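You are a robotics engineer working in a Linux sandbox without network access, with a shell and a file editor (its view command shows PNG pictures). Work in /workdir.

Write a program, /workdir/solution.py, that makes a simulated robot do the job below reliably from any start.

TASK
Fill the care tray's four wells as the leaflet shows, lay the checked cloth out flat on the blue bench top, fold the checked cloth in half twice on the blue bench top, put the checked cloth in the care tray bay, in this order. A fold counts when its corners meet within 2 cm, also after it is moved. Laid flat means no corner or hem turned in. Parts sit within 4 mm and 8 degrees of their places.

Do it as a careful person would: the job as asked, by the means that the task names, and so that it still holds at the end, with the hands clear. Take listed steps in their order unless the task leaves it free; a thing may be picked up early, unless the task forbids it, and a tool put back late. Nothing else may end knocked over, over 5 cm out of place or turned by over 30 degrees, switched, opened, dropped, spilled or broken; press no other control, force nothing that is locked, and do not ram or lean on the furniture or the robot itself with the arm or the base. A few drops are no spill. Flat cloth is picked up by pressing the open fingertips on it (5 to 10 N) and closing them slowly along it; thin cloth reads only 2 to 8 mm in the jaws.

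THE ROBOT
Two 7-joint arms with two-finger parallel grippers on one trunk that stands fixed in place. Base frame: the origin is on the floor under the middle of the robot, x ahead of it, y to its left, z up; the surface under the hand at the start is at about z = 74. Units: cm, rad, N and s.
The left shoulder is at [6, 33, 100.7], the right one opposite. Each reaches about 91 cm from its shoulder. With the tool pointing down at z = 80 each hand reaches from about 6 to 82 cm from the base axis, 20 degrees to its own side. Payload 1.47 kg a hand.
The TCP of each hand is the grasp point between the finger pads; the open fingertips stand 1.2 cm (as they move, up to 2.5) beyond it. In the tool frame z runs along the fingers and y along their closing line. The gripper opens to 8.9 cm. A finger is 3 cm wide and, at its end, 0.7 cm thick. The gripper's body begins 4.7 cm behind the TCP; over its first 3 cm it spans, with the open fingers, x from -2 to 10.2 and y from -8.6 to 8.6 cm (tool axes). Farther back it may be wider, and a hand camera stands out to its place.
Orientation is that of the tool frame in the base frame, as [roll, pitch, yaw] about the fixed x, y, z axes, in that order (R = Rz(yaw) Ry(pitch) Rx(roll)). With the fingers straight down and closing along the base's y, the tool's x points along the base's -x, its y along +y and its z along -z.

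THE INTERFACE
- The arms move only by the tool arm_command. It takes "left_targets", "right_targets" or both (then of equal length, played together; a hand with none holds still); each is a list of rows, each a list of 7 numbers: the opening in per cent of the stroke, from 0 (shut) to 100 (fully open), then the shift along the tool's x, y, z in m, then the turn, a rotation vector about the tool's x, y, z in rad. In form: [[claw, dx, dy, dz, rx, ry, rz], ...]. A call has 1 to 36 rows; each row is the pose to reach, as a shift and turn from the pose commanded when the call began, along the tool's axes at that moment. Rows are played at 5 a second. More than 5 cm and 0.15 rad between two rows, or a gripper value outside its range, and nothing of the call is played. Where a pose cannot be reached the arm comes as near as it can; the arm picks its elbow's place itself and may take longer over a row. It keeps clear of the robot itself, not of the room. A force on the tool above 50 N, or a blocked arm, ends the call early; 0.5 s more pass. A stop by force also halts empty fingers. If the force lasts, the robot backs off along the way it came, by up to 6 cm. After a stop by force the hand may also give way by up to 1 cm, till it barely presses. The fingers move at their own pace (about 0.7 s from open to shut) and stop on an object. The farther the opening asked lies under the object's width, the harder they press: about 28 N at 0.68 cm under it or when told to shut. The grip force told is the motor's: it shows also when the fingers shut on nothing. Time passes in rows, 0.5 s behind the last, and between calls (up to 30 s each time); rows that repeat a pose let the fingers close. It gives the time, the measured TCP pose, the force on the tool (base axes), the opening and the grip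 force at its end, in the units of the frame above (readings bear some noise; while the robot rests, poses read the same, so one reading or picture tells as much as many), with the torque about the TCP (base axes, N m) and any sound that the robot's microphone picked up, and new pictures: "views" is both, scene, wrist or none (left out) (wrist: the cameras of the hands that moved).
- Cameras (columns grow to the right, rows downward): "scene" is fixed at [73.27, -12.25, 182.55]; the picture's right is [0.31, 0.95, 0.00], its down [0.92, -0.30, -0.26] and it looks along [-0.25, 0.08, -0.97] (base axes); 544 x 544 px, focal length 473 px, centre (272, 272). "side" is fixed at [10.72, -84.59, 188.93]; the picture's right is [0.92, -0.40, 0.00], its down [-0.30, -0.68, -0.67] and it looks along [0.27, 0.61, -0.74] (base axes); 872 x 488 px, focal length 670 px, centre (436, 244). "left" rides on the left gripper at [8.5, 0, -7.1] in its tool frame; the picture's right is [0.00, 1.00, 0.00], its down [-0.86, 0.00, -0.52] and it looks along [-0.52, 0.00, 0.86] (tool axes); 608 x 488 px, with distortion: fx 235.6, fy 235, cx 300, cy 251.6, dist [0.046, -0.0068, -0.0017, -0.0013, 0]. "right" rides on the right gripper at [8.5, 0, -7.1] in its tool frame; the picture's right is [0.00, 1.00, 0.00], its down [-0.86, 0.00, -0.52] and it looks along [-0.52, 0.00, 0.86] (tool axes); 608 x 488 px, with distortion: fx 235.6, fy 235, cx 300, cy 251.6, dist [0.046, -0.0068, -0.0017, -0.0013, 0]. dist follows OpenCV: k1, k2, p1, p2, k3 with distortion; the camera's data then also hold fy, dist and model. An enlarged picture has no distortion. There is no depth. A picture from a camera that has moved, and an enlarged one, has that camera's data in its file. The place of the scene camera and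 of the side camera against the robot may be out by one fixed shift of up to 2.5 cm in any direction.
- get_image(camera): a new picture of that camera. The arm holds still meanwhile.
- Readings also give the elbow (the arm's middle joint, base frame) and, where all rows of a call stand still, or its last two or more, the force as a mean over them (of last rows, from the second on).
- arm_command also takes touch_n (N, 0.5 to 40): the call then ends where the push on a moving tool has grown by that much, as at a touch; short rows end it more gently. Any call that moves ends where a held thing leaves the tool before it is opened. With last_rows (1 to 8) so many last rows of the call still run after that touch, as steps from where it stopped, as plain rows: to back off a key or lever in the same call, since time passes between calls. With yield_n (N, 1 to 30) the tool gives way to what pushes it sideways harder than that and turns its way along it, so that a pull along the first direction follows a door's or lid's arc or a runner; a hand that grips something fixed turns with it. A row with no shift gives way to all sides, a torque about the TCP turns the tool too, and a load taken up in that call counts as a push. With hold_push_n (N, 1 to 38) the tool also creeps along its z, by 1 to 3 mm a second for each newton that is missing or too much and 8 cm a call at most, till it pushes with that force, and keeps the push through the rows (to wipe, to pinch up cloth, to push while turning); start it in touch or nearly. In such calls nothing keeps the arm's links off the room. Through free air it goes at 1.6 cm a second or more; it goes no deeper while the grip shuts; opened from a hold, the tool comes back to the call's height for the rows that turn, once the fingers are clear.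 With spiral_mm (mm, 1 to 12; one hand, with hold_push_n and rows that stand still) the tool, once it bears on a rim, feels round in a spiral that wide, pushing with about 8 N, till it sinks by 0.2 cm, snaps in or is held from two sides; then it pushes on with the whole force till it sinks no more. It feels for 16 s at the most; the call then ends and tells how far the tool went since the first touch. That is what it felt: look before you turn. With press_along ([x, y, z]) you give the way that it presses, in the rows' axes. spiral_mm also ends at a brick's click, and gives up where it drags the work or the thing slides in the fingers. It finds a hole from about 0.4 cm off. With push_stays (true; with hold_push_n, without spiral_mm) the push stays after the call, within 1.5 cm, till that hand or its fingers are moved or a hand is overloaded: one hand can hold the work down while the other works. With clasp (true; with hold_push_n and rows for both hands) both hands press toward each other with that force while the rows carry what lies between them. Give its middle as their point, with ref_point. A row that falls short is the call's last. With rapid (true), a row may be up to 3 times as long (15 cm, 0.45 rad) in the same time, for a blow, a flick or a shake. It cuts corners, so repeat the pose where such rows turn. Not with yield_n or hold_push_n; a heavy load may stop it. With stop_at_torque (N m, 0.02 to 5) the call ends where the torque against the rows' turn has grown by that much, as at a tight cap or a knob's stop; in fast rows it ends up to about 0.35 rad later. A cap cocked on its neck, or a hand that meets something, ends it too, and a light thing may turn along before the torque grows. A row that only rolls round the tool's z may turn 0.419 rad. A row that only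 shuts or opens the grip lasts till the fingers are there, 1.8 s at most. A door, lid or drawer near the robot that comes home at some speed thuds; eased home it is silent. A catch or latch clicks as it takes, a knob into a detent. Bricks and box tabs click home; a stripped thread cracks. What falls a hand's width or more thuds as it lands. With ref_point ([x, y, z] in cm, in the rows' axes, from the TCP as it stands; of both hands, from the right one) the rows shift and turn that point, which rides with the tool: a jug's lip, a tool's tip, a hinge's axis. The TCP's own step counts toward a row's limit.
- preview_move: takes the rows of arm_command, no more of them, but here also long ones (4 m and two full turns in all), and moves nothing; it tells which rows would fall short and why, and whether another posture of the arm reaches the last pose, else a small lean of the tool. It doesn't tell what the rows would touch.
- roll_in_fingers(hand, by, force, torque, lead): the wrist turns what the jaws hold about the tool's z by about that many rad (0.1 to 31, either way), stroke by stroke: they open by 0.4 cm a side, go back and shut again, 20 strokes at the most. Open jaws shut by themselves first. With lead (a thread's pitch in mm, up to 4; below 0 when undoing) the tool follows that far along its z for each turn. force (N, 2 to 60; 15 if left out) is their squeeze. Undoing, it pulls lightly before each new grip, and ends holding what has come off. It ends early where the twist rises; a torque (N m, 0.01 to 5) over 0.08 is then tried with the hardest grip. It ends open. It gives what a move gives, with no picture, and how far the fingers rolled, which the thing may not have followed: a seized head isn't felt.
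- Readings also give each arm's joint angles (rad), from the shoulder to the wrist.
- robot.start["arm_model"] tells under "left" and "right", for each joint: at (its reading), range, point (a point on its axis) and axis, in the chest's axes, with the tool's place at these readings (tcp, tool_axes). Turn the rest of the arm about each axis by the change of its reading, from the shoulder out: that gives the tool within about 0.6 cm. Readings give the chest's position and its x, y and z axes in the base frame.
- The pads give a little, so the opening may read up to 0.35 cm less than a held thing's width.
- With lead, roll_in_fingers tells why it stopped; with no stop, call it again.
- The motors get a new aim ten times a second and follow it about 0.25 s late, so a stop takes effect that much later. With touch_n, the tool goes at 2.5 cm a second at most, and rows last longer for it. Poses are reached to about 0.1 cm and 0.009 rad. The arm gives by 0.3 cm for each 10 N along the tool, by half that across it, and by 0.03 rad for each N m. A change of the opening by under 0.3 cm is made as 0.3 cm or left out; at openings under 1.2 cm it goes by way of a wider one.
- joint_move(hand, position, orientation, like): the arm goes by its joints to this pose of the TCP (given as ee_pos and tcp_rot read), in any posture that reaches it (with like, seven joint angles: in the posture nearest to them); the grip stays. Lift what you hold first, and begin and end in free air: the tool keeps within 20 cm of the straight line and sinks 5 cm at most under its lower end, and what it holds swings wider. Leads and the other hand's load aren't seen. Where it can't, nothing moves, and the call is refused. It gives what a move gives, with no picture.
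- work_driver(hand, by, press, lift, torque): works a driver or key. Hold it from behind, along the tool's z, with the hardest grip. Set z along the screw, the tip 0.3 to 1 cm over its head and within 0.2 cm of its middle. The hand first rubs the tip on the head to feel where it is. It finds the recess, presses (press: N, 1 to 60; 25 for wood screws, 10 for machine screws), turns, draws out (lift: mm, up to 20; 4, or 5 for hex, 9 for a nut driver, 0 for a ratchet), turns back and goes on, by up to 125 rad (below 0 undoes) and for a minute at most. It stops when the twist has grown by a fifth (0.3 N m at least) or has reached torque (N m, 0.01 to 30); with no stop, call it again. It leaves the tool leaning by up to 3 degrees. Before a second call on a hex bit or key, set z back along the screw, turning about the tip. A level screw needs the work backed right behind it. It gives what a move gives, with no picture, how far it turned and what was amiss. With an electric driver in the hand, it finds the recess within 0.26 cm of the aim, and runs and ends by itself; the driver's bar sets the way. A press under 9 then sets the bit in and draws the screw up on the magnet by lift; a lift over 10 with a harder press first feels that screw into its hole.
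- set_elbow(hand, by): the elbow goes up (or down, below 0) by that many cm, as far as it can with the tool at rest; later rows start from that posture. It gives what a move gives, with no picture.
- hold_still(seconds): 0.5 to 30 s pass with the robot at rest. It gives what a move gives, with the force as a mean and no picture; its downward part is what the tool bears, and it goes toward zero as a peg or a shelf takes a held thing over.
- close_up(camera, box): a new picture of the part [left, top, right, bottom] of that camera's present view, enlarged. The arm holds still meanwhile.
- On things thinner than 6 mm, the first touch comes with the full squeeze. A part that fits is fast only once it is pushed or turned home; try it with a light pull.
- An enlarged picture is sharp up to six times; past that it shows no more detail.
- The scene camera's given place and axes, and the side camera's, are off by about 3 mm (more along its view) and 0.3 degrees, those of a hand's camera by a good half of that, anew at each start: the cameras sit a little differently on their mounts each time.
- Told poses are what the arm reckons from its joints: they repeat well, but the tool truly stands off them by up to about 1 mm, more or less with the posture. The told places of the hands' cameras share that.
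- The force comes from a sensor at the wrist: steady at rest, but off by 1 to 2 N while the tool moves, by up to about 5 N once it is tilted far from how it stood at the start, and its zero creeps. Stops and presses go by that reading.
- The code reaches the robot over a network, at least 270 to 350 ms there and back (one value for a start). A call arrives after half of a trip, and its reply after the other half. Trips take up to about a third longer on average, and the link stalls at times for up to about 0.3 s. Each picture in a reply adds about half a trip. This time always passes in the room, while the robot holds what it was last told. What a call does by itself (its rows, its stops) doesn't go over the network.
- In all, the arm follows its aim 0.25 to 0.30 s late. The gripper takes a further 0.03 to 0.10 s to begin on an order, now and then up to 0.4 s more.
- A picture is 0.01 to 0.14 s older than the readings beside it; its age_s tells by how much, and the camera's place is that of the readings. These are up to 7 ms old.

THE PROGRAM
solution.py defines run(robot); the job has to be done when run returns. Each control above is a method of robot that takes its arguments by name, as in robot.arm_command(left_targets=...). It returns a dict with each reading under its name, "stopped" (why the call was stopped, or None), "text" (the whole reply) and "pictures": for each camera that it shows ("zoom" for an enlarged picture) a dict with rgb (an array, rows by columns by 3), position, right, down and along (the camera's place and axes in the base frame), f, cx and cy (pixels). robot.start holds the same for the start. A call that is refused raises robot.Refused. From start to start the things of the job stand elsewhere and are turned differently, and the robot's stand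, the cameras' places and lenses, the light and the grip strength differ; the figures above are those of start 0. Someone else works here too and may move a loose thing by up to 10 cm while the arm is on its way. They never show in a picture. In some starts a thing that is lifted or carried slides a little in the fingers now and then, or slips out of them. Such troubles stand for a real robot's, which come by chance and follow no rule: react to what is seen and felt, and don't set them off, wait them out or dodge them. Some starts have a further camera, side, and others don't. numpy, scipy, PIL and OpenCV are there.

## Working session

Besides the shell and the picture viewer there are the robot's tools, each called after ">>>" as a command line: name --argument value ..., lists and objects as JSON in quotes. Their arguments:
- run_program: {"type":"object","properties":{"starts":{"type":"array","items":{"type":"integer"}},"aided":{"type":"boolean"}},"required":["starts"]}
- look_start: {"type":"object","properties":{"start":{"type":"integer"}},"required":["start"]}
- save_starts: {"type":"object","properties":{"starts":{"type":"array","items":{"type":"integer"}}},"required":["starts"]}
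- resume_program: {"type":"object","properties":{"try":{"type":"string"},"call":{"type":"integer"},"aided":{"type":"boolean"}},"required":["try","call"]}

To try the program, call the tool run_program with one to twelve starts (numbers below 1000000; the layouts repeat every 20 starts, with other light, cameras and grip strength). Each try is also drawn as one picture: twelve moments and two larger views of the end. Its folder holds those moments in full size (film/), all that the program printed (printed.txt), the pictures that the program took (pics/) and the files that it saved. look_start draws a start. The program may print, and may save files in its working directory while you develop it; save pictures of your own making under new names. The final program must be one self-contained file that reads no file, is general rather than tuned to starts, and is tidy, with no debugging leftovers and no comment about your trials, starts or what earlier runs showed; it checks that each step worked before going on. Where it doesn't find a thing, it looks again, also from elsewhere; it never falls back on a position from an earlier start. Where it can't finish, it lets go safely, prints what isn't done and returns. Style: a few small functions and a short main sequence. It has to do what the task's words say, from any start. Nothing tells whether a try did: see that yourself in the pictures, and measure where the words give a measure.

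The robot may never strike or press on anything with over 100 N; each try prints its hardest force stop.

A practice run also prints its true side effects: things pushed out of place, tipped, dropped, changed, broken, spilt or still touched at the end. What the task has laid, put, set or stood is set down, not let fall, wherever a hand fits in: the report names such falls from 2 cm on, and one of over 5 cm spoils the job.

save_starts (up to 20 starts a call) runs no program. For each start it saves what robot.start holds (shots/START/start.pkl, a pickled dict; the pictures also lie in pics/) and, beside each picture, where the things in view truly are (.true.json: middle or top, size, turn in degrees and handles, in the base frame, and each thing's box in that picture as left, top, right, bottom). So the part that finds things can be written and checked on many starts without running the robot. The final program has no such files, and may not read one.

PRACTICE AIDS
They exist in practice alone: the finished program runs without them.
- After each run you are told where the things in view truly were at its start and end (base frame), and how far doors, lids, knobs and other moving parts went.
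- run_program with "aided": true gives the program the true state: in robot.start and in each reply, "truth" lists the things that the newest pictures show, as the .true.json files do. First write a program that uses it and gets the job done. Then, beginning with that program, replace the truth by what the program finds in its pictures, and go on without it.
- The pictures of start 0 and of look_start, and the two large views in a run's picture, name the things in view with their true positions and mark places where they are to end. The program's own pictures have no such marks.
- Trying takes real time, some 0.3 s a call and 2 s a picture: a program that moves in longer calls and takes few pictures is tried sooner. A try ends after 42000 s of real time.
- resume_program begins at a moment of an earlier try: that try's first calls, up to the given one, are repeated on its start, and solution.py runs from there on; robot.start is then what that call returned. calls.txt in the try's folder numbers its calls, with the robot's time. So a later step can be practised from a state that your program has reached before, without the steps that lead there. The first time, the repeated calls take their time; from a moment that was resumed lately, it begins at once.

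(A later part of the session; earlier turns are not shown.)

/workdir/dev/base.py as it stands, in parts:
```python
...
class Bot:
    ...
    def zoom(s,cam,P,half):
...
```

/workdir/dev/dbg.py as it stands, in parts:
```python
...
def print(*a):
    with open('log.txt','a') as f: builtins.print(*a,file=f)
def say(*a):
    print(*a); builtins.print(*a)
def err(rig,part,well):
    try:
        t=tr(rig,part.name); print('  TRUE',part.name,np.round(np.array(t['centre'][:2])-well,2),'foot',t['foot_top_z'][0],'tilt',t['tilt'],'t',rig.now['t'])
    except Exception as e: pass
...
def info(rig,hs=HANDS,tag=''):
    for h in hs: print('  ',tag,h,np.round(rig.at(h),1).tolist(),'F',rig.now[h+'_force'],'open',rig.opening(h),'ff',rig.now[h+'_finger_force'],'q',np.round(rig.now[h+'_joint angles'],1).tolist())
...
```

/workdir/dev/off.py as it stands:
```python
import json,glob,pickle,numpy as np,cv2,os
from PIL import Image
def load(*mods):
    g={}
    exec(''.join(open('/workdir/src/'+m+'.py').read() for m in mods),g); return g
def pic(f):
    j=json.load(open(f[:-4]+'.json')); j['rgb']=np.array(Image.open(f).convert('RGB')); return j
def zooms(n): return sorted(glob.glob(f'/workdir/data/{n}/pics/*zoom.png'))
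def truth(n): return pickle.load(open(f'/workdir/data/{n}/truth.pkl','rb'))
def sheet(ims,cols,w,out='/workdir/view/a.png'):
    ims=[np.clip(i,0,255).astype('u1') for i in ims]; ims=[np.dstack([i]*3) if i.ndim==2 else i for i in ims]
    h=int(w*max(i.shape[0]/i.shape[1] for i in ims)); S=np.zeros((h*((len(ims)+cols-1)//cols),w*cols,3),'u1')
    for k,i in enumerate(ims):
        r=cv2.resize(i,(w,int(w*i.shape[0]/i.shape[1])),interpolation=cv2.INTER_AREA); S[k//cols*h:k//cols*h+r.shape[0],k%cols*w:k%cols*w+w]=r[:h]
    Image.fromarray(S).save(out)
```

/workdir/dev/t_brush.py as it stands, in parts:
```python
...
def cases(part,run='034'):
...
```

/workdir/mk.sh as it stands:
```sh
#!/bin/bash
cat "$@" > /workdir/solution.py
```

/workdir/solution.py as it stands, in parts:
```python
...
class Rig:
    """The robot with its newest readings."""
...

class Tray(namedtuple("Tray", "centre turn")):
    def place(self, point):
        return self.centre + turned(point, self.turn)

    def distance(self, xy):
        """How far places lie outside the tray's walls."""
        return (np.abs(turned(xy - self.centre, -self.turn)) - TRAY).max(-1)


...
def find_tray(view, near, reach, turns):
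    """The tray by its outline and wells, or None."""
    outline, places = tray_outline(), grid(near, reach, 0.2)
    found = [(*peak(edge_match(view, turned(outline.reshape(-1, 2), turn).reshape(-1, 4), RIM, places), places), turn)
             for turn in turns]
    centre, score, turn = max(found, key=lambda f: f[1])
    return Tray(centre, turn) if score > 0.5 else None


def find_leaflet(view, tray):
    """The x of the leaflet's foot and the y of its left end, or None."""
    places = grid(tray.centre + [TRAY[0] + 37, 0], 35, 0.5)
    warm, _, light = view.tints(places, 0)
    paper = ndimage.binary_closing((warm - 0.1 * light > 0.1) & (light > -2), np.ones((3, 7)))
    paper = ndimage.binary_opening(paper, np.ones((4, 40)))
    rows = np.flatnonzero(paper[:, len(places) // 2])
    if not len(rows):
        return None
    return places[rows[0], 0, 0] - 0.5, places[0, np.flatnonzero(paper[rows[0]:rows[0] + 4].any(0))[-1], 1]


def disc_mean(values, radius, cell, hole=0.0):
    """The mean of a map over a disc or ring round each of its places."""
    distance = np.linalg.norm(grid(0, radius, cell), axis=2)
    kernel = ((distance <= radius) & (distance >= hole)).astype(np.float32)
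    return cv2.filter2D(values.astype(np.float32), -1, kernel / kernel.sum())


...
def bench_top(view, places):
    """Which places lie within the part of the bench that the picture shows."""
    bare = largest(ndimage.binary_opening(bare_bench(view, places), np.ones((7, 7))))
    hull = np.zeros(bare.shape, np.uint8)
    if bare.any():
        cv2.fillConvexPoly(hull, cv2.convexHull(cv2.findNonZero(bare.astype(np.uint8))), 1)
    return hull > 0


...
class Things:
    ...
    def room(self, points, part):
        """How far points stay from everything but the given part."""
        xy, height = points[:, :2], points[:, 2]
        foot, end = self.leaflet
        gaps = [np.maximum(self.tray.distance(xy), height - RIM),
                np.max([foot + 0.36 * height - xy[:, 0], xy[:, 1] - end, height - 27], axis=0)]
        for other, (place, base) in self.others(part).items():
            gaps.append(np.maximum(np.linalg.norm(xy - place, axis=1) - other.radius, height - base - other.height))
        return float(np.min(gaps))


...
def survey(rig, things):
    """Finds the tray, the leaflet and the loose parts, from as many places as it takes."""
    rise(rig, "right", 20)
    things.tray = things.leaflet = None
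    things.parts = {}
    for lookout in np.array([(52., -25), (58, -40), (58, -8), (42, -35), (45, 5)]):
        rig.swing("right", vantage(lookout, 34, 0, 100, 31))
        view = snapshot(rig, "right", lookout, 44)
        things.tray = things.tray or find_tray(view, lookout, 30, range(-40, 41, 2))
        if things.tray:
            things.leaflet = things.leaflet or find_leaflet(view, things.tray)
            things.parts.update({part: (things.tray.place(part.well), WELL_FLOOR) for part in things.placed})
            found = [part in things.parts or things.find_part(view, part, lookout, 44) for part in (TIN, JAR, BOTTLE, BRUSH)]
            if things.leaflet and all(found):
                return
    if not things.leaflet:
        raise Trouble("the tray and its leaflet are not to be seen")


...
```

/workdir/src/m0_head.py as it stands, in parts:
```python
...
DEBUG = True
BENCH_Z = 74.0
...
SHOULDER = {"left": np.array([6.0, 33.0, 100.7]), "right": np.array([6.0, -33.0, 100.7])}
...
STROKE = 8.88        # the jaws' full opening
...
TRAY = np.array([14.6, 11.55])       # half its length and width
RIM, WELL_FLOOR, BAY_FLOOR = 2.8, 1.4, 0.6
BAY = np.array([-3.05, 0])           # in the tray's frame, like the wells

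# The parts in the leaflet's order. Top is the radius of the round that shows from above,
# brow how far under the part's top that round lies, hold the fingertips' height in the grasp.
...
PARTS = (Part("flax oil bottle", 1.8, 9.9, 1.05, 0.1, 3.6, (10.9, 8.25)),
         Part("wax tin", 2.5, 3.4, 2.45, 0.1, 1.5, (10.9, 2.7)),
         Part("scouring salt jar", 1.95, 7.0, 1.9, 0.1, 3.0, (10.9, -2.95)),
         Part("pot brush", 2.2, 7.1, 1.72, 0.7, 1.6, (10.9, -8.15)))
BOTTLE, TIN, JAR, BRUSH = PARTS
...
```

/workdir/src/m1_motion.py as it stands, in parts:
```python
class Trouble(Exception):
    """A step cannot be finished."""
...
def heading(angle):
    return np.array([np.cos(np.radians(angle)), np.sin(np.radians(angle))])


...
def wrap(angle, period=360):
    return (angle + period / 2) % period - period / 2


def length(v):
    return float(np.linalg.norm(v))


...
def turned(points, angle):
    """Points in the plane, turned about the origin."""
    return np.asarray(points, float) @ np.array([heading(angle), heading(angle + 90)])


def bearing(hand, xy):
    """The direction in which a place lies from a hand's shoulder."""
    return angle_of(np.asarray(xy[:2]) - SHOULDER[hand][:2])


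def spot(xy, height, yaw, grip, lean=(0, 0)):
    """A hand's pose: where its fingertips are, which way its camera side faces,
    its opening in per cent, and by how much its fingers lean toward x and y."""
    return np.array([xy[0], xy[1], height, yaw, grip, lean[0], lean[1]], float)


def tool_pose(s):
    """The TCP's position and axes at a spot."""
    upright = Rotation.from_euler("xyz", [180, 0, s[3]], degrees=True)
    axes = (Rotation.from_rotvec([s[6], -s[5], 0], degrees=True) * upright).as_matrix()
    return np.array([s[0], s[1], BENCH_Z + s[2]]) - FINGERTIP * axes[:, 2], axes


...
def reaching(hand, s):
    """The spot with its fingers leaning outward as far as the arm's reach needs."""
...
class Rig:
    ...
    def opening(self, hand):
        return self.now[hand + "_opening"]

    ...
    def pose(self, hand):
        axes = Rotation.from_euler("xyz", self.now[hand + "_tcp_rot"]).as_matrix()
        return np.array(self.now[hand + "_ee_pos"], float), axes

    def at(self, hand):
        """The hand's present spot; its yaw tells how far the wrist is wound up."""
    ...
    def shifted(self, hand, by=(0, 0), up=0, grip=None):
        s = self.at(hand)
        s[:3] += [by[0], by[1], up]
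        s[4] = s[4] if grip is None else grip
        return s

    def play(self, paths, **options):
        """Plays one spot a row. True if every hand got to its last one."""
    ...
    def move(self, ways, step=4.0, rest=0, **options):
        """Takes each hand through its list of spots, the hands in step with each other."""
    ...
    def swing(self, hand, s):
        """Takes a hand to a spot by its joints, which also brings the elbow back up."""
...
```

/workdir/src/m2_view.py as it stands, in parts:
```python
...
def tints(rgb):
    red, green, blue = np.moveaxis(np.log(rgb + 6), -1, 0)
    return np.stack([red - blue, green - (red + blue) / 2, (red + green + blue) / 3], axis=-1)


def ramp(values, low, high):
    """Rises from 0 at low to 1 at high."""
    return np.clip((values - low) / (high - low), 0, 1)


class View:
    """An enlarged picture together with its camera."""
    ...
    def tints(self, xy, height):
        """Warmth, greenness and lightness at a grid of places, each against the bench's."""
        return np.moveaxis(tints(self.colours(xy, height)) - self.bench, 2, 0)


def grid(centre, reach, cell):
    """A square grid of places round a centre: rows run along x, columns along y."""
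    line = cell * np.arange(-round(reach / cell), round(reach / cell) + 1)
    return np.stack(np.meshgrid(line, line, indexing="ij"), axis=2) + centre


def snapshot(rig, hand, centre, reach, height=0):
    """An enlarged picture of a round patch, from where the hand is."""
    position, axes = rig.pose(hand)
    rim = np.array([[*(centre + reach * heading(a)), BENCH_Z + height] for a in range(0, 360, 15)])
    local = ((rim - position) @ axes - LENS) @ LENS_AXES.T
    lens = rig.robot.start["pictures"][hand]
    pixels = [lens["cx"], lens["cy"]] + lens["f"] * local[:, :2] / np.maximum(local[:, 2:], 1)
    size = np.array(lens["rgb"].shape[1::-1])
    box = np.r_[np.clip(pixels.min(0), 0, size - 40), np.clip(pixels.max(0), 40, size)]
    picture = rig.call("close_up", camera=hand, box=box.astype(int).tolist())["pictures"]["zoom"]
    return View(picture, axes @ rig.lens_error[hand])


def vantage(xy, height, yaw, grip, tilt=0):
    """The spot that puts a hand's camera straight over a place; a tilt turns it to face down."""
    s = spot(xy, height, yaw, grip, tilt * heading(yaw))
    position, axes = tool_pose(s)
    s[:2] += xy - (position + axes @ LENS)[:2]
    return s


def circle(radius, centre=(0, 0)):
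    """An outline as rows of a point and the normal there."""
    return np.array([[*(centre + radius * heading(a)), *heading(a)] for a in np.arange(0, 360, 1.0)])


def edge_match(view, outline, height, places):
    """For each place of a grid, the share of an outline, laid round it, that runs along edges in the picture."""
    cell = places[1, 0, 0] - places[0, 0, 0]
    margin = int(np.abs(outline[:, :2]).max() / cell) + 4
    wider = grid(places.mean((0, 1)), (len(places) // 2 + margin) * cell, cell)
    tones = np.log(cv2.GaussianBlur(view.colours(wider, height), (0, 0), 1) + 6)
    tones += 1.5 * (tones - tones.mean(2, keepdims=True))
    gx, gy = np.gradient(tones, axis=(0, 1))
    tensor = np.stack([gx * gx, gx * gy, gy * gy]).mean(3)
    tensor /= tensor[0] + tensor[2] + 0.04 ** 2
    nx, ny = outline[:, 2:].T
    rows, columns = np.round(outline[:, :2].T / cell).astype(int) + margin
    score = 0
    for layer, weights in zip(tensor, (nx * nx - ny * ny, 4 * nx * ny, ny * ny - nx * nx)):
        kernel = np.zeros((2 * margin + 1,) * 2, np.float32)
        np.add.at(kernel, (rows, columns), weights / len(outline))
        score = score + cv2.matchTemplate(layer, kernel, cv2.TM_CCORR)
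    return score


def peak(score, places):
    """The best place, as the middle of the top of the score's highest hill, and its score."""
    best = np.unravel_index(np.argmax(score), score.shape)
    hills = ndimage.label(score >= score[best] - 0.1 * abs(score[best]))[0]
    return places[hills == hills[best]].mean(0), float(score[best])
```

View /workdir/view/a.png

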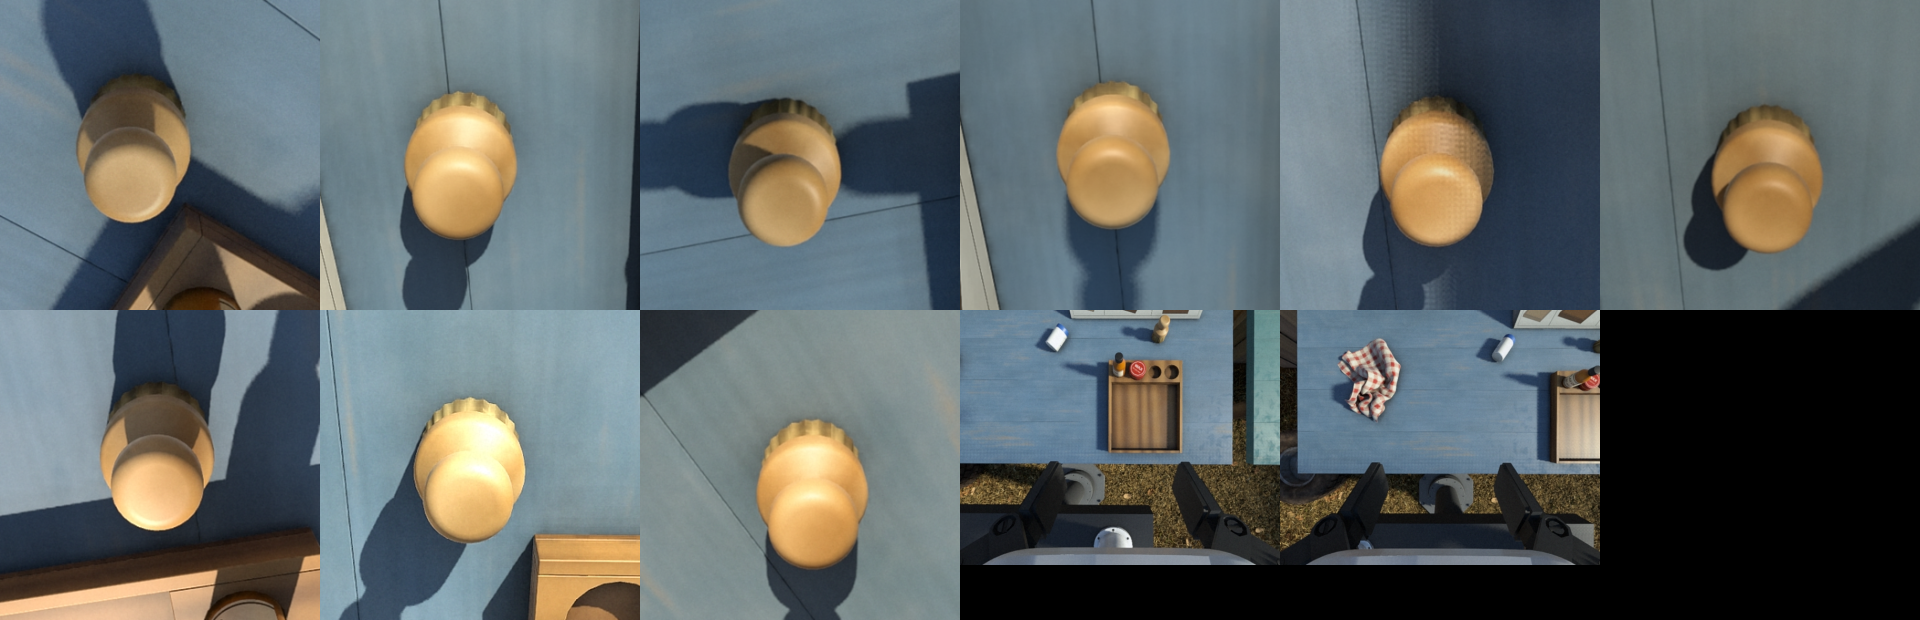

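```bash
cd /workdir; cat > dev/t_rounds.py <<'E'
from t_brush import *
np.set_printoptions(precision=2,suppress=True,linewidth=200)
R={BOTTLE:[[(9.8,1.05)],[(9.8,1.05),(6,1.8),(0.2,1.8)],[(9.75,1.07),(6,1.8)]],TIN:[[(3.3,2.45)],[(3.3,2.47),(3.4,2.05),(3.4,1.9)],[(3.3,2.47),(3.4,2.05),(0.1,2.45)]],
   JAR:[[(6.9,1.9)],[(6.85,1.92),(0.1,1.9)],[(6.85,1.92),(5.8,1.95),(0.1,1.9)]],BRUSH:[[(6.5,1.63)],[(6.5,1.63),(3.5,2.2)],[(6.5,1.63),(3.5,2.2),(0.3,2.15)]]}
for p in PARTS:
    C=cases(p)
    for rounds in R[p]:
        E=[]
        for n,v,xy,yaw in C:
            G=grid(xy+[.4,-.3],2.2,.04); S=np.mean([edge_match(v,circle(r),h,G) for h,r in rounds],0); c,s=peak(S,G)
            E.append([*turned(c-xy,-yaw),s,S[np.linalg.norm(G-c,axis=2)>.6].max()])
        E=np.array(E); print(p.name[:8],len(C),rounds,'mean',E.mean(0),'sd',E.std(0)[:2],'min',E[:,2].min().round(2),'margin',(E[:,2]-E[:,3]).min().round(2))
E
cd dev; python3 t_rounds.py
```

```text
flax oil 10 [(9.8, 1.05)] mean [0.02 0.03 0.83 0.44] sd [0.07 0.06] min 0.78 margin 0.28
flax oil 10 [(9.8, 1.05), (6, 1.8), (0.2, 1.8)] mean [0.01 0.02 0.62 0.2 ] sd [0.08 0.05] min 0.59 margin 0.38
flax oil 10 [(9.75, 1.07), (6, 1.8)] mean [-0.02  0.03  0.69  0.28] sd [0.07 0.05] min 0.65 margin 0.36
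wax tin 9 [(3.3, 2.45)] mean [ 0.01 -0.03  0.95  0.6 ] sd [0.08 0.07] min 0.9 margin 0.29
wax tin 9 [(3.3, 2.47), (3.4, 2.05), (3.4, 1.9)] mean [-0.01 -0.03  0.97  0.52] sd [0.07 0.07] min 0.95 margin 0.43
wax tin 9 [(3.3, 2.47), (3.4, 2.05), (0.1, 2.45)] mean [ 0.01 -0.03  0.81  0.44] sd [0.06 0.07] min 0.77 margin 0.32
scouring 10 [(6.9, 1.9)] mean [0.03 0.   0.83 0.33] sd [0.07 0.06] min 0.81 margin 0.44
scouring 10 [(6.85, 1.92), (0.1, 1.9)] mean [0.03 0.   0.59 0.18] sd [0.08 0.06] min 0.57 margin 0.36
scouring 10 [(6.85, 1.92), (5.8, 1.95), (0.1, 1.9)] mean [0.02 0.   0.58 0.27] sd [0.08 0.06] min 0.56 margin 0.22
pot brus 9 [(6.5, 1.63)] mean [ 0.02 -0.    0.73  0.41] sd [0.06 0.06] min 0.64 margin 0.18
pot brus 9 [(6.5, 1.63), (3.5, 2.2)] mean [-0.   -0.    0.64  0.28] sd [0.05 0.06] min 0.59 margin 0.29
pot brus 9 [(6.5, 1.63), (3.5, 2.2), (0.3, 2.15)] mean [ 0.   -0.01  0.55  0.25] sd [0.05 0.06] min 0.51 margin 0.26
```

```bash
cd /workdir; python3 - <<'E'
p='/workdir/src/m0_head.py'; s=open(p).read()
s=s[:s.index('# The parts in the leaflet')]+'''# The parts in the leaflet's order. Body is the height of the widest stretch, hold that of the fingertips
# in a grasp; rounds are the circles (height, radius) that show from above, the uppermost first.
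Part = namedtuple("Part", "name radius height body hold rounds well")
PARTS = (Part("flax oil bottle", 1.8, 9.9, 6.2, 3.6, ((9.8, 1.05), (6.0, 1.8)), (10.9, 8.25)),
         Part("wax tin", 2.5, 3.4, 3.4, 1.5, ((3.3, 2.47), (3.4, 1.9)), (10.9, 2.7)),
         Part("scouring salt jar", 1.95, 7.0, 7.0, 3.0, ((6.9, 1.9),), (10.9, -2.95)),
         Part("pot brush", 2.2, 7.1, 3.5, 1.6, ((6.5, 1.63), (3.5, 2.2)), (10.9, -8.15)))
BOTTLE, TIN, JAR, BRUSH = PARTS
PLAY = 0.1                           # between a part and the wall of its well
'''
open(p,'w').write(s)
p='/workdir/src/m2_view.py'; s=open(p).read()
s=s.replace('''def edge_match(''','''def oblong(half, centre=(0, 0)):
    return np.array([[*(centre + half * (n + along * n[::-1])), *n] for n in np.array([[1, 0], [0, 1], [-1, 0], [0, -1]])
                     for along in np.linspace(-1, 1, 250)])


def edge_match(''')
s=s.replace('def edge_match(view, outline, height, places):','def edge_match(view, outline, height, places, turn=0):')
s=s.replace('''    cell = places[1, 0, 0] - places[0, 0, 0]
    margin''','''    outline = turned(outline.reshape(-1, 2), turn).reshape(-1, 4)
    cell = cell_of(places)
    margin''')
s=s.replace('''def snapshot(''','''def cell_of(places):
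    return places[1, 0, 0] - places[0, 0, 0]


def snapshot(''')
open(p,'w').write(s)
E
cat > src/m3_find.py <<'E'


# ---------------------------------------------------------------- finding the tray and the parts

# Where a part is: its middle, the height of what it rests on, and where its top points if it has fallen over.
Lie = namedtuple("Lie", "xy base fallen")


class Tray(namedtuple("Tray", "centre turn")):
    def place(self, point):
        return self.centre + turned(point, self.turn)

    def distance(self, xy, centre=(0, 0), half=TRAY):
        """How far places lie outside the tray, or outside a given oblong of it."""
        return (np.abs(turned(xy - self.place(centre), -self.turn)) - half).max(-1)


def find_tray(view, near, reach):
    """The tray by its outline and wells, or None."""
    outline = np.vstack([oblong(TRAY)] + [circle(part.radius + PLAY, part.well) for part in PARTS])
    places = grid(near, reach, 0.2)
    centre, score, turn = max(((*peak(edge_match(view, outline, RIM, places, turn), places), turn)
                               for turn in range(-40, 41, 2)), key=lambda found: found[1])
    return Tray(centre, turn) if score > 0.5 else None


def find_leaflet(view, tray):
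    """The x of the leaflet's foot and the y of its left end, or None."""
    places = grid(tray.centre + [TRAY[0] + 37, 0], 35, 0.5)
    warm, _, light = view.tints(places, 0)
    paper = ndimage.binary_closing((warm - 0.1 * light > 0.1) & (light > -2), np.ones((3, 7)))
    paper = ndimage.binary_opening(paper, np.ones((4, 40)))
    rows = np.flatnonzero(paper[:, len(places) // 2])
    if not len(rows):
        return None
    return places[rows[0], 0, 0] - 0.5, places[0, np.flatnonzero(paper[rows[0]:rows[0] + 4].any(0))[-1], 1]


def disc_mean(values, radius, cell, hole=0.0):
    """The mean of a map over a disc or ring round each of its places."""
    distance = np.linalg.norm(grid(0, radius, cell), axis=2)
    kernel = ((distance <= radius) & (distance >= hole)).astype(np.float32)
    return cv2.filter2D(values.astype(np.float32), -1, kernel / kernel.sum())


def largest(mask):
    labels, count = ndimage.label(mask)
    return labels == 1 + np.argmax(np.bincount(labels.ravel())[1:]) if count else mask


def bare_bench(view, places):
    warm, green, light = view.tints(places, 0)
    return (warm < 0.17) & (np.abs(green) < 0.08) & (light > -1.8)


def bench_top(view, places):
    """Which places lie within the part of the bench that the picture shows."""
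    bare = largest(ndimage.binary_opening(bare_bench(view, places), np.ones((7, 7))))
    hull = np.zeros(bare.shape, np.uint8)
    if bare.any():
        cv2.fillConvexPoly(hull, cv2.convexHull(cv2.findNonZero(bare.astype(np.uint8))), 1)
    return hull > 0


def colour_match(part, head, middle, size, cell):
    """How well the tints at a part's top and middle are its own, over a disc of that size."""
    (warm, green, light), (low_warm, low_green, _) = head, middle
    if part is BOTTLE:
        amber = disc_mean(ramp(low_warm, 0.7, 1.2) * ramp(low_green, -0.25, -0.15), part.radius, cell)
        return disc_mean(ramp(warm, 0.85, 0.6) * ramp(warm, -0.1, 0.1), size, cell) * ramp(amber, 0, 0.25)
    if part is TIN:
        return ramp(disc_mean(ramp(green, -0.1, -0.25), size, cell), 0.3, 0.7)
    if part is JAR:
        return disc_mean(ramp(warm - 0.28 * light, -0.1, -0.4), size, cell)
    wood = ramp(warm, 0.3, 0.55) * ramp(warm, 1.5, 1.2) * ramp(green, -0.15, -0.05)
    return disc_mean(wood, size, cell) * disc_mean(ramp(low_warm, 0.2, 0.45), size, cell)


def rounds_match(view, rounds, base, places):
    return np.mean([edge_match(view, circle(radius), base + height, places) for height, radius in rounds], axis=0)


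def likeness(view, part, places, base, fallen):
    """How much the picture looks as if the part stood, or lay that way, at each place."""
    top, size = part.rounds[0]
    if fallen is None:
        head, middle = (view.tints(places, base + height) for height in (top, 0.6 * part.height))
        edge = rounds_match(view, part.rounds, base, places)
    else:
        size = 0.6
        head, middle = (view.tints(places + along * heading(fallen), base + part.radius + 0.5)
                        for along in (part.height / 2 - 0.7, 0.1 * part.height))
        body = oblong(np.array([part.body / 2, part.radius]), ((part.body - part.height) / 2, 0))
        edge = edge_match(view, body[250:], base + part.radius, places, fallen)
    return colour_match(part, head, middle, size, cell_of(places)) * ramp(ndimage.maximum_filter(edge, 2), -0.1, 0.65)


class Things:
    """What is known of the tray, the leaflet and the parts."""

    def __init__(self):
        self.tray, self.leaflet, self.parts, self.placed = None, None, {}, []

    def others(self, part):
        return {other: lie for other, lie in self.parts.items() if other is not part}

    def footings(self, view, part, places):
        """For the bench, the bay and the block of wells: its height, and how well a part could rest on each place."""
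        free = np.ones(places.shape[:2])
        for other, lie in self.others(part).items():
            free *= np.linalg.norm(places - lie.xy, axis=2) > other.radius + part.radius - 1
        bench = ramp(disc_mean(bare_bench(view, places), part.radius + 3, cell_of(places), part.radius + 0.5), 0.1, 0.4)
        bench *= self.tray.distance(places) > part.radius - 1
        if np.ptp(places[..., 0]) > 30:
            bench *= ndimage.binary_erosion(bench_top(view, places), iterations=5)
        bay = self.tray.distance(places, BAY, BAY_HALF) < 0.5 - part.radius
        block = (self.tray.distance(places) < 0) & (self.tray.distance(places, BAY, BAY_HALF) > 0)
        return (0, free * bench), (BAY_FLOOR, 0.9 * free * bay), (RIM, 0.7 * free * block)

    def find_part(self, view, part, near, reach):
        """Notes where a part is, standing or fallen. False if it does not show."""
        places = grid(near, reach, 0.2)
        best, lie = 0.5, None
        for fallen in [None, *range(0, 360, 15 if reach > 15 else 6)]:
            for base, footing in self.footings(view, part, places)[:3 if fallen is None else 2]:
                if footing.any() and not (best > 0.8 and lie.fallen is None):
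                    xy, score = peak(footing * likeness(view, part, places, base, fallen), places)
                    if score > best:
                        best, lie = score, Lie(xy, base, fallen)
            if best > 0.8 and lie.fallen is None:
                break
        if DEBUG: print('   find', part.name, lie and (np.round(lie.xy, 1), lie.base, lie.fallen), round(best, 2))
        if lie:
            self.parts[part] = lie
        return lie is not None

    def room(self, points, part):
        """How far points stay from everything but the given part."""
        xy, height = points[:, :2], points[:, 2]
        foot, end = self.leaflet
        tray = np.maximum(self.tray.distance(xy), -self.tray.distance(xy, BAY, BAY_HALF))
        gaps = [np.maximum(tray, height - RIM),
                np.max([foot + 0.36 * height - xy[:, 0], xy[:, 1] - end, height - 27], axis=0)]
        for other, lie in self.others(part).items():
            radius = other.radius if lie.fallen is None else other.height / 2
            gaps.append(np.maximum(np.linalg.norm(xy - lie.xy, axis=1) - radius, height - lie.base - other.height))
        return float(np.min(gaps))


def rise(rig, hand, height):
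    if rig.at(hand)[2] < height - 1:
        rig.move({hand: [rig.shifted(hand, up=height - rig.at(hand)[2])]})


def survey(rig, things):
    """Finds the tray, the leaflet and the loose parts, from as many places as it takes."""
    rise(rig, "right", 20)
    things.tray = things.leaflet = None
    things.parts = {}
    for lookout in np.array([(52., -25), (60, -42), (60, -8), (42, -35), (45, 5)]):
        rig.swing("right", vantage(lookout, 34, 0, 100, 31))
        view = snapshot(rig, "right", lookout, 44)
        things.tray = things.tray or find_tray(view, lookout, 30)
        if things.tray:
            things.leaflet = things.leaflet or find_leaflet(view, things.tray)
            things.parts.update({part: Lie(things.tray.place(part.well), WELL_FLOOR, None) for part in things.placed})
            found = [part in things.parts or things.find_part(view, part, lookout, 44)
                     for part in (TIN, JAR, BOTTLE, BRUSH)]
            if things.leaflet and all(found):
                return
    if not things.leaflet:
        raise Trouble("the tray and its leaflet are not to be seen")
E
sed -i 's/^BAY = np.array(\[-3.05, 0\])  */BAY_HALF = 10.75\nBAY = np.array([-3.05, 0])           /' src/m0_head.py
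cat > src/m4_fill.py <<'E'


# ---------------------------------------------------------------- filling the wells

HOVER = 10.0         # the fingertips' height over what the camera measures


def jaws(width):
    return float(np.clip(100 * width / STROKE, 0, 100))


def hand_points(s):
    """Points on the outside of the fingers, the gripper's body and the wrist at a spot."""
    half = s[4] * STROKE / 200
    fingers = [(x, side * (half + out), z) for x in (-1.5, 0, 1.5) for side in (-1, 1)
               for out, z in ((0.7, 2.3), (1.2, 0), (2.2, -2.3))]
    body = [(x, y * (half + 4.2), -4.7) for x in (-2, 2, 6, 10.5) for y in np.linspace(-1, 1, 7)]
    wrist = [(*(5 * heading(angle)), z) for angle in range(0, 360, 45) for z in (-11, -17, -23)]
    position, axes = tool_pose(s)
    return position - [0, 0, BENCH_Z] + np.array(fingers + body + wrist) @ axes.T


def plan_grasp(things, part):
    """The grasp with the most room round the hand and the part square in the jaws.

    A fallen part is taken with the fingers leaning toward its foot, so that it can be stood up."""
    xy, base, fallen = things.parts[part]
    outward = bearing("right", xy)
    if fallen is None:
        choices = [spot(xy, base + part.hold, outward + turn, jaws(2 * part.radius + 1.6))
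                   for turn in range(-160, 161, 10)]
    else:
        xy = xy + (0.7 * part.body - part.height / 2) * heading(fallen)
        yaws = outward + np.clip(wrap(np.array([fallen, fallen + 180]) - outward), -165, 165)
        choices = [spot(xy, base + 1, yaw, jaws(2 * part.radius + 2), -lean * heading(fallen))
                   for yaw, lean in ((yaws[0], 30), (yaws[0], 22), (yaws[0], 0), (yaws[1], 0))]

    def merit(s):
        liking = -0.002 * abs(s[3] + 90) if fallen is None else -0.03 * s[5:] @ heading(fallen)
        return min(things.room(hand_points(s), part), 2) - 0.15 * abs(s[5:] @ heading(s[3] + 90)) + liking

    return max((reaching("right", s) for s in choices), key=merit)


def hover(rig, s, height):
    """Takes the right hand high over the parts to a spot at that height."""
    goal = s.copy()
    goal[2] = height
    rise(rig, "right", RIM + HOVER)
    if not rig.move({"right": [goal]}, step=4.5, rest=1):
        rise(rig, "right", 20)
        rig.swing("right", spot(SHOULDER["right"][:2] + 40 * heading(bearing("right", s)), 22, s[3], s[4]))
        rig.move({"right": [goal]}, rest=1)


def measure(view, rounds, base, near, reach):
    """The exact middle of something round, or None."""
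    places = grid(near, reach, 0.03)
    centre, score = peak(rounds_match(view, rounds, base, places), places)
    if DEBUG: print('   measure', np.round(centre, 2), round(score, 2))
    return centre if score > 0.4 else None


def sight_well(rig, things, part, yaw=-90):
    """The middle of a part's well, seen from straight over it."""
    for _ in range(3):
        well = things.tray.place(part.well)
        hover(rig, spot(well, 0, things.tray.turn + yaw, 80), RIM + HOVER)
        seen = measure(snapshot(rig, "right", well, 6, RIM), [(RIM, part.radius + PLAY)], 0, well, 1.2)
        if seen is not None:
            return seen
        survey(rig, things)
    raise Trouble(f"the well of the {part.name} is not to be seen")


def calibrate(rig, things):
    """Finds the right camera's offset on its mount by seeing one well from opposite sides."""
    first, second = (sight_well(rig, things, TIN, yaw) for yaw in (90, -90))
    error = rig.pose("right")[1].T @ np.r_[(first - second) / 2, 0]
    if DEBUG: print('  lens', error.round(2))
    if length(error) < 0.8:
        rig.lens_error["right"] += error


def aim(rig, things, part):
    """Brings the open hand over a part and returns the grasp, or None if the part is not there."""
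    for _ in range(4):
        before, grasp = things.parts[part], plan_grasp(things, part)
        top = before.base + part.height
        hover(rig, grasp, top + HOVER)
        view = snapshot(rig, "right", before.xy, 10, top / 2)
        if not things.find_part(view, part, before.xy, 6):
            return None
        xy, base, fallen = things.parts[part]
        if length(xy - before.xy) > 1.2 or (fallen is None) != (before.fallen is None):
            continue
        if fallen is not None:
            return plan_grasp(things, part)
        xy = measure(view, part.rounds, base, xy, 0.8)
        if xy is not None:
            grasp[:3] = *xy, base + part.hold
            return grasp
    return None


def holds(rig, part):
    return abs(rig.opening("right") - 2 * part.radius + 0.15) < 0.4


def grip_part(rig, part, closed):
    width = 2 * part.radius + (-0.7 if closed else 1.2)
    rig.move({"right": [rig.shifted("right", grip=jaws(width))]}, rest=2 * closed)
    return holds(rig, part)


def pick(rig, things, part):
    """Grips a part. Returns the grasp, or None with the hand open."""
    grasp = aim(rig, things, part) if part in things.parts else None
    if grasp is None:
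        return None
    over = grasp + [0, 0, part.height - part.hold + 1, 0, 0, 0, 0]
    if (rig.move({"right": [over]}, step=3) and rig.move({"right": [grasp]}, step=0.5, rest=1, touch_n=5)
            and grip_part(rig, part, True)):
        if DEBUG: info(rig, ['right'], 'grip')
        return grasp
    grip_part(rig, part, False)
    return None


def carry(rig, things, part, end):
    """Takes the held part to a spot, by the lowest way that keeps it and the hand clear."""
    start = rig.at("right")
    foot = np.c_[part.radius * circle(1)[::30, :2], np.zeros(12)]
    ahead, across = heading(things.tray.turn), heading(things.tray.turn + 90)
    along = (start[:2] - end[:2]) @ across
    detours = [((0, 0), (0, 0)), (-8 * across, -8 * across)]
    detours += [(out * ahead + share * along * across, out * ahead) for share in (0, 1) for out in (8, -9)]
    for lift, detour in ((lift, detour) for lift in (RIM + 1.2, 9.5, 12.5) for detour in detours):
        way = np.array([start, end, end, end])
        way[1:3, :2] += detour
        way[:, 2] = lift + part.hold
        samples = np.vstack([np.linspace(a, b, 20) for a, b in zip(way, way[1:])])
        if all(things.room(np.vstack([hand_points(s), foot + [s[0], s[1], lift]]), part) > 0.7 for s in samples):
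            break
    else:
        way[1:3, :2] = end[:2]
    if DEBUG: print('  way', np.round(way[:, :4]).tolist())
    return rig.move({"right": [*way, end]}, step=2, rest=2) and holds(rig, part)


def set_down(rig, part, depth):
    """Lowers the held part till it bears, and lets go."""
    rig.move({"right": [rig.shifted("right", up=-depth)]}, step=0.4, touch_n=3)
    grip_part(rig, part, False)


def insert(rig, part, end):
    """Lowers the held part into its well, feeling for the hole if it meets the rim."""
    def sunk():
        return RIM + part.hold - rig.at("right")[2] > 0.8

    seat = end.copy()
    seat[2] = max(part.hold + WELL_FLOOR - 0.3, RIM - 0.2)
    rig.move({"right": [seat]}, step=0.4, touch_n=3)
    if DEBUG: info(rig, ['right'], 'down')
    if not sunk() and holds(rig, part):
        rig.play({"right": [rig.at("right")] * 5}, hold_push_n=8, spiral_mm=4)
        if DEBUG: info(rig, ['right'], 'spiral'); say('SPIRAL', part.name)
    return sunk()


def seated(rig, part, well):
    """Whether the part shows in its well, at the height it has there."""
    top = WELL_FLOOR + part.height
    hover(rig, rig.at("right"), top + HOVER)
    xy = measure(snapshot(rig, "right", well, 6, top), part.rounds, WELL_FLOOR, well, 0.5)
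    return xy is not None and length(xy - well) < 0.3


def place(rig, things, part, grasp, well):
    """Takes the held part to its well. True if it is seen to stand in there; else it goes back where it was."""
    yaw = things.tray.turn - 90
    end = spot(well, RIM + part.hold + 0.6, yaw, rig.grip["right"], (grasp[5:] @ heading(grasp[3])) * heading(yaw))
    if carry(rig, things, part, end) and (not DEBUG or not err(rig, part, well)) and insert(rig, part, end):
        grip_part(rig, part, False)
        left_at = rig.at("right")
        if seated(rig, part, well):
            return True
        rig.move({"right": [left_at]}, step=0.5, touch_n=5)
        grip_part(rig, part, True)
    back = spot(grasp[:2], grasp[2] + 1.5, grasp[3], rig.grip["right"], grasp[5:])
    if holds(rig, part) and carry(rig, things, part, back):
        set_down(rig, part, 2)
    else:
        grip_part(rig, part, False)
    return False


def stand_up(rig, things, part, grasp):
    """Stands the held, fallen part on free bench; if the grasp does not allow it, lays it there to be taken anew."""
    fallen, grip = things.parts[part].fallen, rig.grip["right"]
    lean = -grasp[5:] @ heading(fallen)
    places = [things.tray.place((x, y)) for x in (6, 11, 16) for y in (19, 24, 29)]
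    if lean > 18:
        ends = [spot(xy, 0.7 * part.body + 1.5, 0, grip, (90 - lean, 0)) for xy in places]
    else:
        ends = [spot(xy, 2.5, grasp[3] - fallen - 90, grip, turned(grasp[5:], -fallen - 90)) for xy in places]
    end = max(ends, key=lambda s: things.room(np.vstack([hand_points(s), [*s[:2], 0]]), part))
    lifted, over = rig.at("right"), end.copy()
    lifted[2] = over[2] = 14
    turning = np.r_[over[:5], turned(lifted[5:], over[3] - lifted[3])]
    if rig.move({"right": [lifted, turning, over, end]}, step=2.5, rest=1) and holds(rig, part):
        set_down(rig, part, 3)
        rig.move({"right": [rig.shifted("right", -7 * rig.pose("right")[1][:2, 2], 4)]}, step=2)
    elif holds(rig, part):
        set_down(rig, part, rig.at("right")[2])
    rise(rig, "right", 20)


def fill_well(rig, things, part):
    for _ in range(7):
        well = sight_well(rig, things, part)
        grasp = pick(rig, things, part)
        if grasp is not None and things.parts[part].fallen is not None:
            if DEBUG: say('STANDUP', part.name, np.round(grasp, 1))
            stand_up(rig, things, part, grasp)
        elif grasp is not None and place(rig, things, part, grasp, well):
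            if DEBUG: err(rig, part, well)
            things.placed.append(part)
            things.parts[part] = Lie(well, WELL_FLOOR, None)
            return
        if DEBUG: say('RETRY', part.name, rig.now['t']); err(rig, part, np.zeros(2))
        survey(rig, things)
    raise Trouble(f"the {part.name} is not in its well")
E
cat > dev/t_find.py <<'E'
import sys,time; sys.path.insert(0,'/workdir/dev')
from off import *
g=load('m0_head','m1_motion','m2_view','m3_find'); globals().update(g); L=[]; g['print']=lambda *a: L.append(a)
for n in range(20):
    T=truth(n); z=zooms(n); v=View(pic(z[0])); t0=time.time(); th=Things(); look=np.array([52,-25.]); th.tray=find_tray(v,look,30); out=[]
    for p in (TIN,JAR,BOTTLE,BRUSH):
        ok=th.find_part(v,p,look,44); out.append('%.1f %s %s %.2f'%(length(th.parts[p].xy-T[p.name]['centre'][:2]),*th.parts[p][1:],L[-1][-1]) if ok else 'NONE')
    print(n,' | '.join(out),'%.1fs'%(time.time()-t0))
for f in sorted(glob.glob('/workdir/runs/034_start25/pics/*zoom.png'))[-12:-6]:
    v=View(pic(f)); th=Things(); th.tray=Tray(np.array([51.6,-43]),0); th.find_part(v,JAR,v.eye[:2],44); print(v.eye.round(),L[-1])
E
python3 dev/t_find.py
```

```text
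0 0.3 0 None 1.00 | 0.1 0 None 0.99 | 0.2 0 None 1.00 | 0.2 0 None 1.00 3.2s
1 0.4 0 None 1.00 | 0.4 0 None 0.66 | 0.0 0 None 0.99 | 0.3 0 None 1.00 10.9s
2 0.2 0 None 1.00 | 0.1 0 None 0.97 | 0.3 0 None 0.97 | 0.2 0 None 0.99 3.2s
3 0.5 0 None 1.00 | 0.6 0 None 0.94 | 0.2 0 None 1.00 | 0.4 0 None 1.00 3.3s
4 0.2 0 None 1.00 | 0.3 0 None 0.95 | 0.2 0 None 0.90 | 0.1 0 None 0.93 3.1s
5 0.1 0 None 1.00 | 0.2 0 None 0.98 | 0.2 0 None 0.89 | 0.2 0 None 0.89 3.2s
6 0.3 0 None 1.00 | 0.4 0 None 0.95 | 0.1 0 None 0.99 | 0.5 0 None 0.98 3.3s
7 0.2 0 None 1.00 | 0.1 0 None 0.98 | 0.2 0 None 0.99 | 0.3 0 None 1.00 3.3s
8 0.3 0 None 1.00 | 0.6 0 None 0.98 | 0.5 0 None 0.91 | 0.6 0 None 0.88 3.2s
9 0.4 0 None 1.00 | 0.6 0 None 0.99 | 0.5 0 None 0.96 | 0.6 0 None 0.88 3.4s
10 0.4 0 None 1.00 | 0.6 0 None 1.00 | 0.4 0 None 0.91 | 0.3 0 None 0.97 3.5s
11 0.4 0 None 1.00 | 0.1 0 None 0.94 | 0.2 0 None 0.90 | 0.5 0 None 1.00 3.8s
12 0.4 0 None 1.00 | 0.5 0 None 0.99 | 0.2 0 None 1.00 | 0.1 0 None 1.00 3.9s
13 0.5 0 None 1.00 | 0.2 0 None 1.00 | 0.2 0 None 0.97 | 0.1 0 None 0.95 3.9s
14 0.2 0 None 1.00 | 0.5 0 None 0.98 | 0.3 0 None 0.96 | 0.2 0 None 0.99 3.5s
15 0.1 0 None 1.00 | 0.2 0 None 0.95 | 0.1 0 None 0.96 | 17.9 0.6 180 0.86 13.0s
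16 0.2 0 None 1.00 | 0.5 0 None 0.86 | 0.1 0 None 0.96 | 0.3 0 None 0.83 3.6s
17 0.2 0 None 1.00 | 0.3 0 None 0.98 | 0.2 0 None 0.99 | 0.1 0 None 0.98 3.8s
18 0.1 0 None 1.00 | 0.1 0 None 0.95 | 0.4 0 None 0.98 | 0.3 0 None 1.00 3.7s
19 0.2 0 None 1.00 | 0.3 0 None 0.94 | 0.3 0 None 0.95 | 0.4 0 None 0.99 3.8s
[ 62. -54.  22.] ('   find', 'scouring salt jar', None, 0.5)
[ 52. -25.  46.] ('   find', 'scouring salt jar', (array([ 74.2, -15.2]), 0, 330), 0.96)
[ 58. -40.  47.] ('   find', 'scouring salt jar', (array([ 74. , -14.8]), 0, 330), 0.98)
[58. -8. 47.] ('   find', 'scouring salt jar', (array([ 74.2, -15.3]), 0, 330), 0.94)
[ 42. -35.  47.] ('   find', 'scouring salt jar', (array([ 74.6, -14.8]), 0, 330), 0.83)
[45.  5. 47.] ('   find', 'scouring salt jar', (array([ 74.7, -15.8]), 0, 330), 0.82)
```

```bash
cd /workdir; python3 - <<'E'
p='/workdir/src/m3_find.py'; s=open(p).read()
a=s.index('    def find_part'); b=s.index('    def room')
s=s[:a]+'''    def find_part(self, view, part, near, reach):
        """Notes where a part is. One that has been in the hand may have fallen anywhere. False if it does not show."""
        places = grid(near, reach, 0.2)
        footings = self.footings(view, part, places)
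        guesses = [(*footings[0], None)]
        if part in self.handled:
            guesses += [(*footing, None) for footing in footings[1:]]
            guesses += [(*footing, fallen) for footing in footings[:2] for fallen in range(0, 360, 15 if reach > 15 else 6)]
        best, lie = 0.5, None
        for base, footing, fallen in guesses:
            if footing.max() > best:
                xy, score = peak(footing * likeness(view, part, places, base, fallen), places)
                if score > best:
                    best, lie = score, Lie(xy, base, fallen)
            if best > 0.85 and lie.fallen is None:
                break
        if DEBUG: print('   find', part.name, lie and (np.round(lie.xy, 1), lie.base, lie.fallen), round(best, 2))
        if lie:
            self.parts[part] = lie
        return lie is not None

'''+s[b:]
s=s.replace('self.tray, self.leaflet, self.parts, self.placed = None, None, {}, []','self.tray = self.leaflet = None\n        self.parts, self.handled, self.placed = {}, set(), set()')
s=s.replace('wood = ramp(warm, 0.3, 0.55)','wood = ramp(warm, 0.2, 0.45)')
s=s.replace('''        return (0, free * bench), (BAY_FLOOR, 0.9 * free * bay), (RIM, 0.7 * free * block)''','''        on_wood = free * (0.65 if part is BRUSH else 0.85)
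        return (0, free * bench), (BAY_FLOOR, on_wood * bay), (RIM, on_wood * block)''')
open(p,'w').write(s)
p='/workdir/src/m4_fill.py'; s=open(p).read()
s=s.replace('things.placed.append(part)','things.placed.add(part)')
s=s.replace('''    over = grasp + [0, 0, part.height - part.hold + 1, 0, 0, 0, 0]
''','''    things.handled.add(part)
    over = grasp + [0, 0, part.height - part.hold + 1, 0, 0, 0, 0]
''')
open(p,'w').write(s)
E
cat > dev/f2.py <<'E'
def tip_over(rig,things,part,k):
    # practice only: lay a part on its side
    g=pick(rig,things,part)
    if g is None: return
    xy=things.tray.place((8,22)); a=k*97%360
    s=spot(xy,13,0,rig.grip['right'])
    if not rig.move({'right':[rig.shifted('right',up=11),s]}): return
    s[3]=a if abs(wrap(a-bearing('right',xy)))<160 else a+40
    e=s.copy(); e[2]=4.5; e[5:]=(50 if abs(wrap(a-30))<80 else 35)*heading(s[3])
    rig.move({'right':[s,e]},rest=1); grip_part(rig,part,False); rig.move({'right':[rig.shifted('right',grip=90)]},rest=3); rise(rig,'right',22)
def run(robot):
    rig=Rig(robot); things=Things(); k=int(abs(rig.at('left')[0])*10)
    rig.swing('left',vantage(np.array([52,40.]),32,0,100,31))
    try:
        survey(rig,things); calibrate(rig,things)
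        for part in PARTS:
            if part is not TIN: k+=1; tip_over(rig,things,part,k); survey(rig,things); err(rig,part,np.zeros(2))
            fill_well(rig,things,part)
    except Trouble as e: say('TROUBLE',e)
E
./mk.sh src/m[0-4]*.py dev/dbg.py dev/f2.py; python3 -m py_compile solution.py
```

```text
(no output)
```

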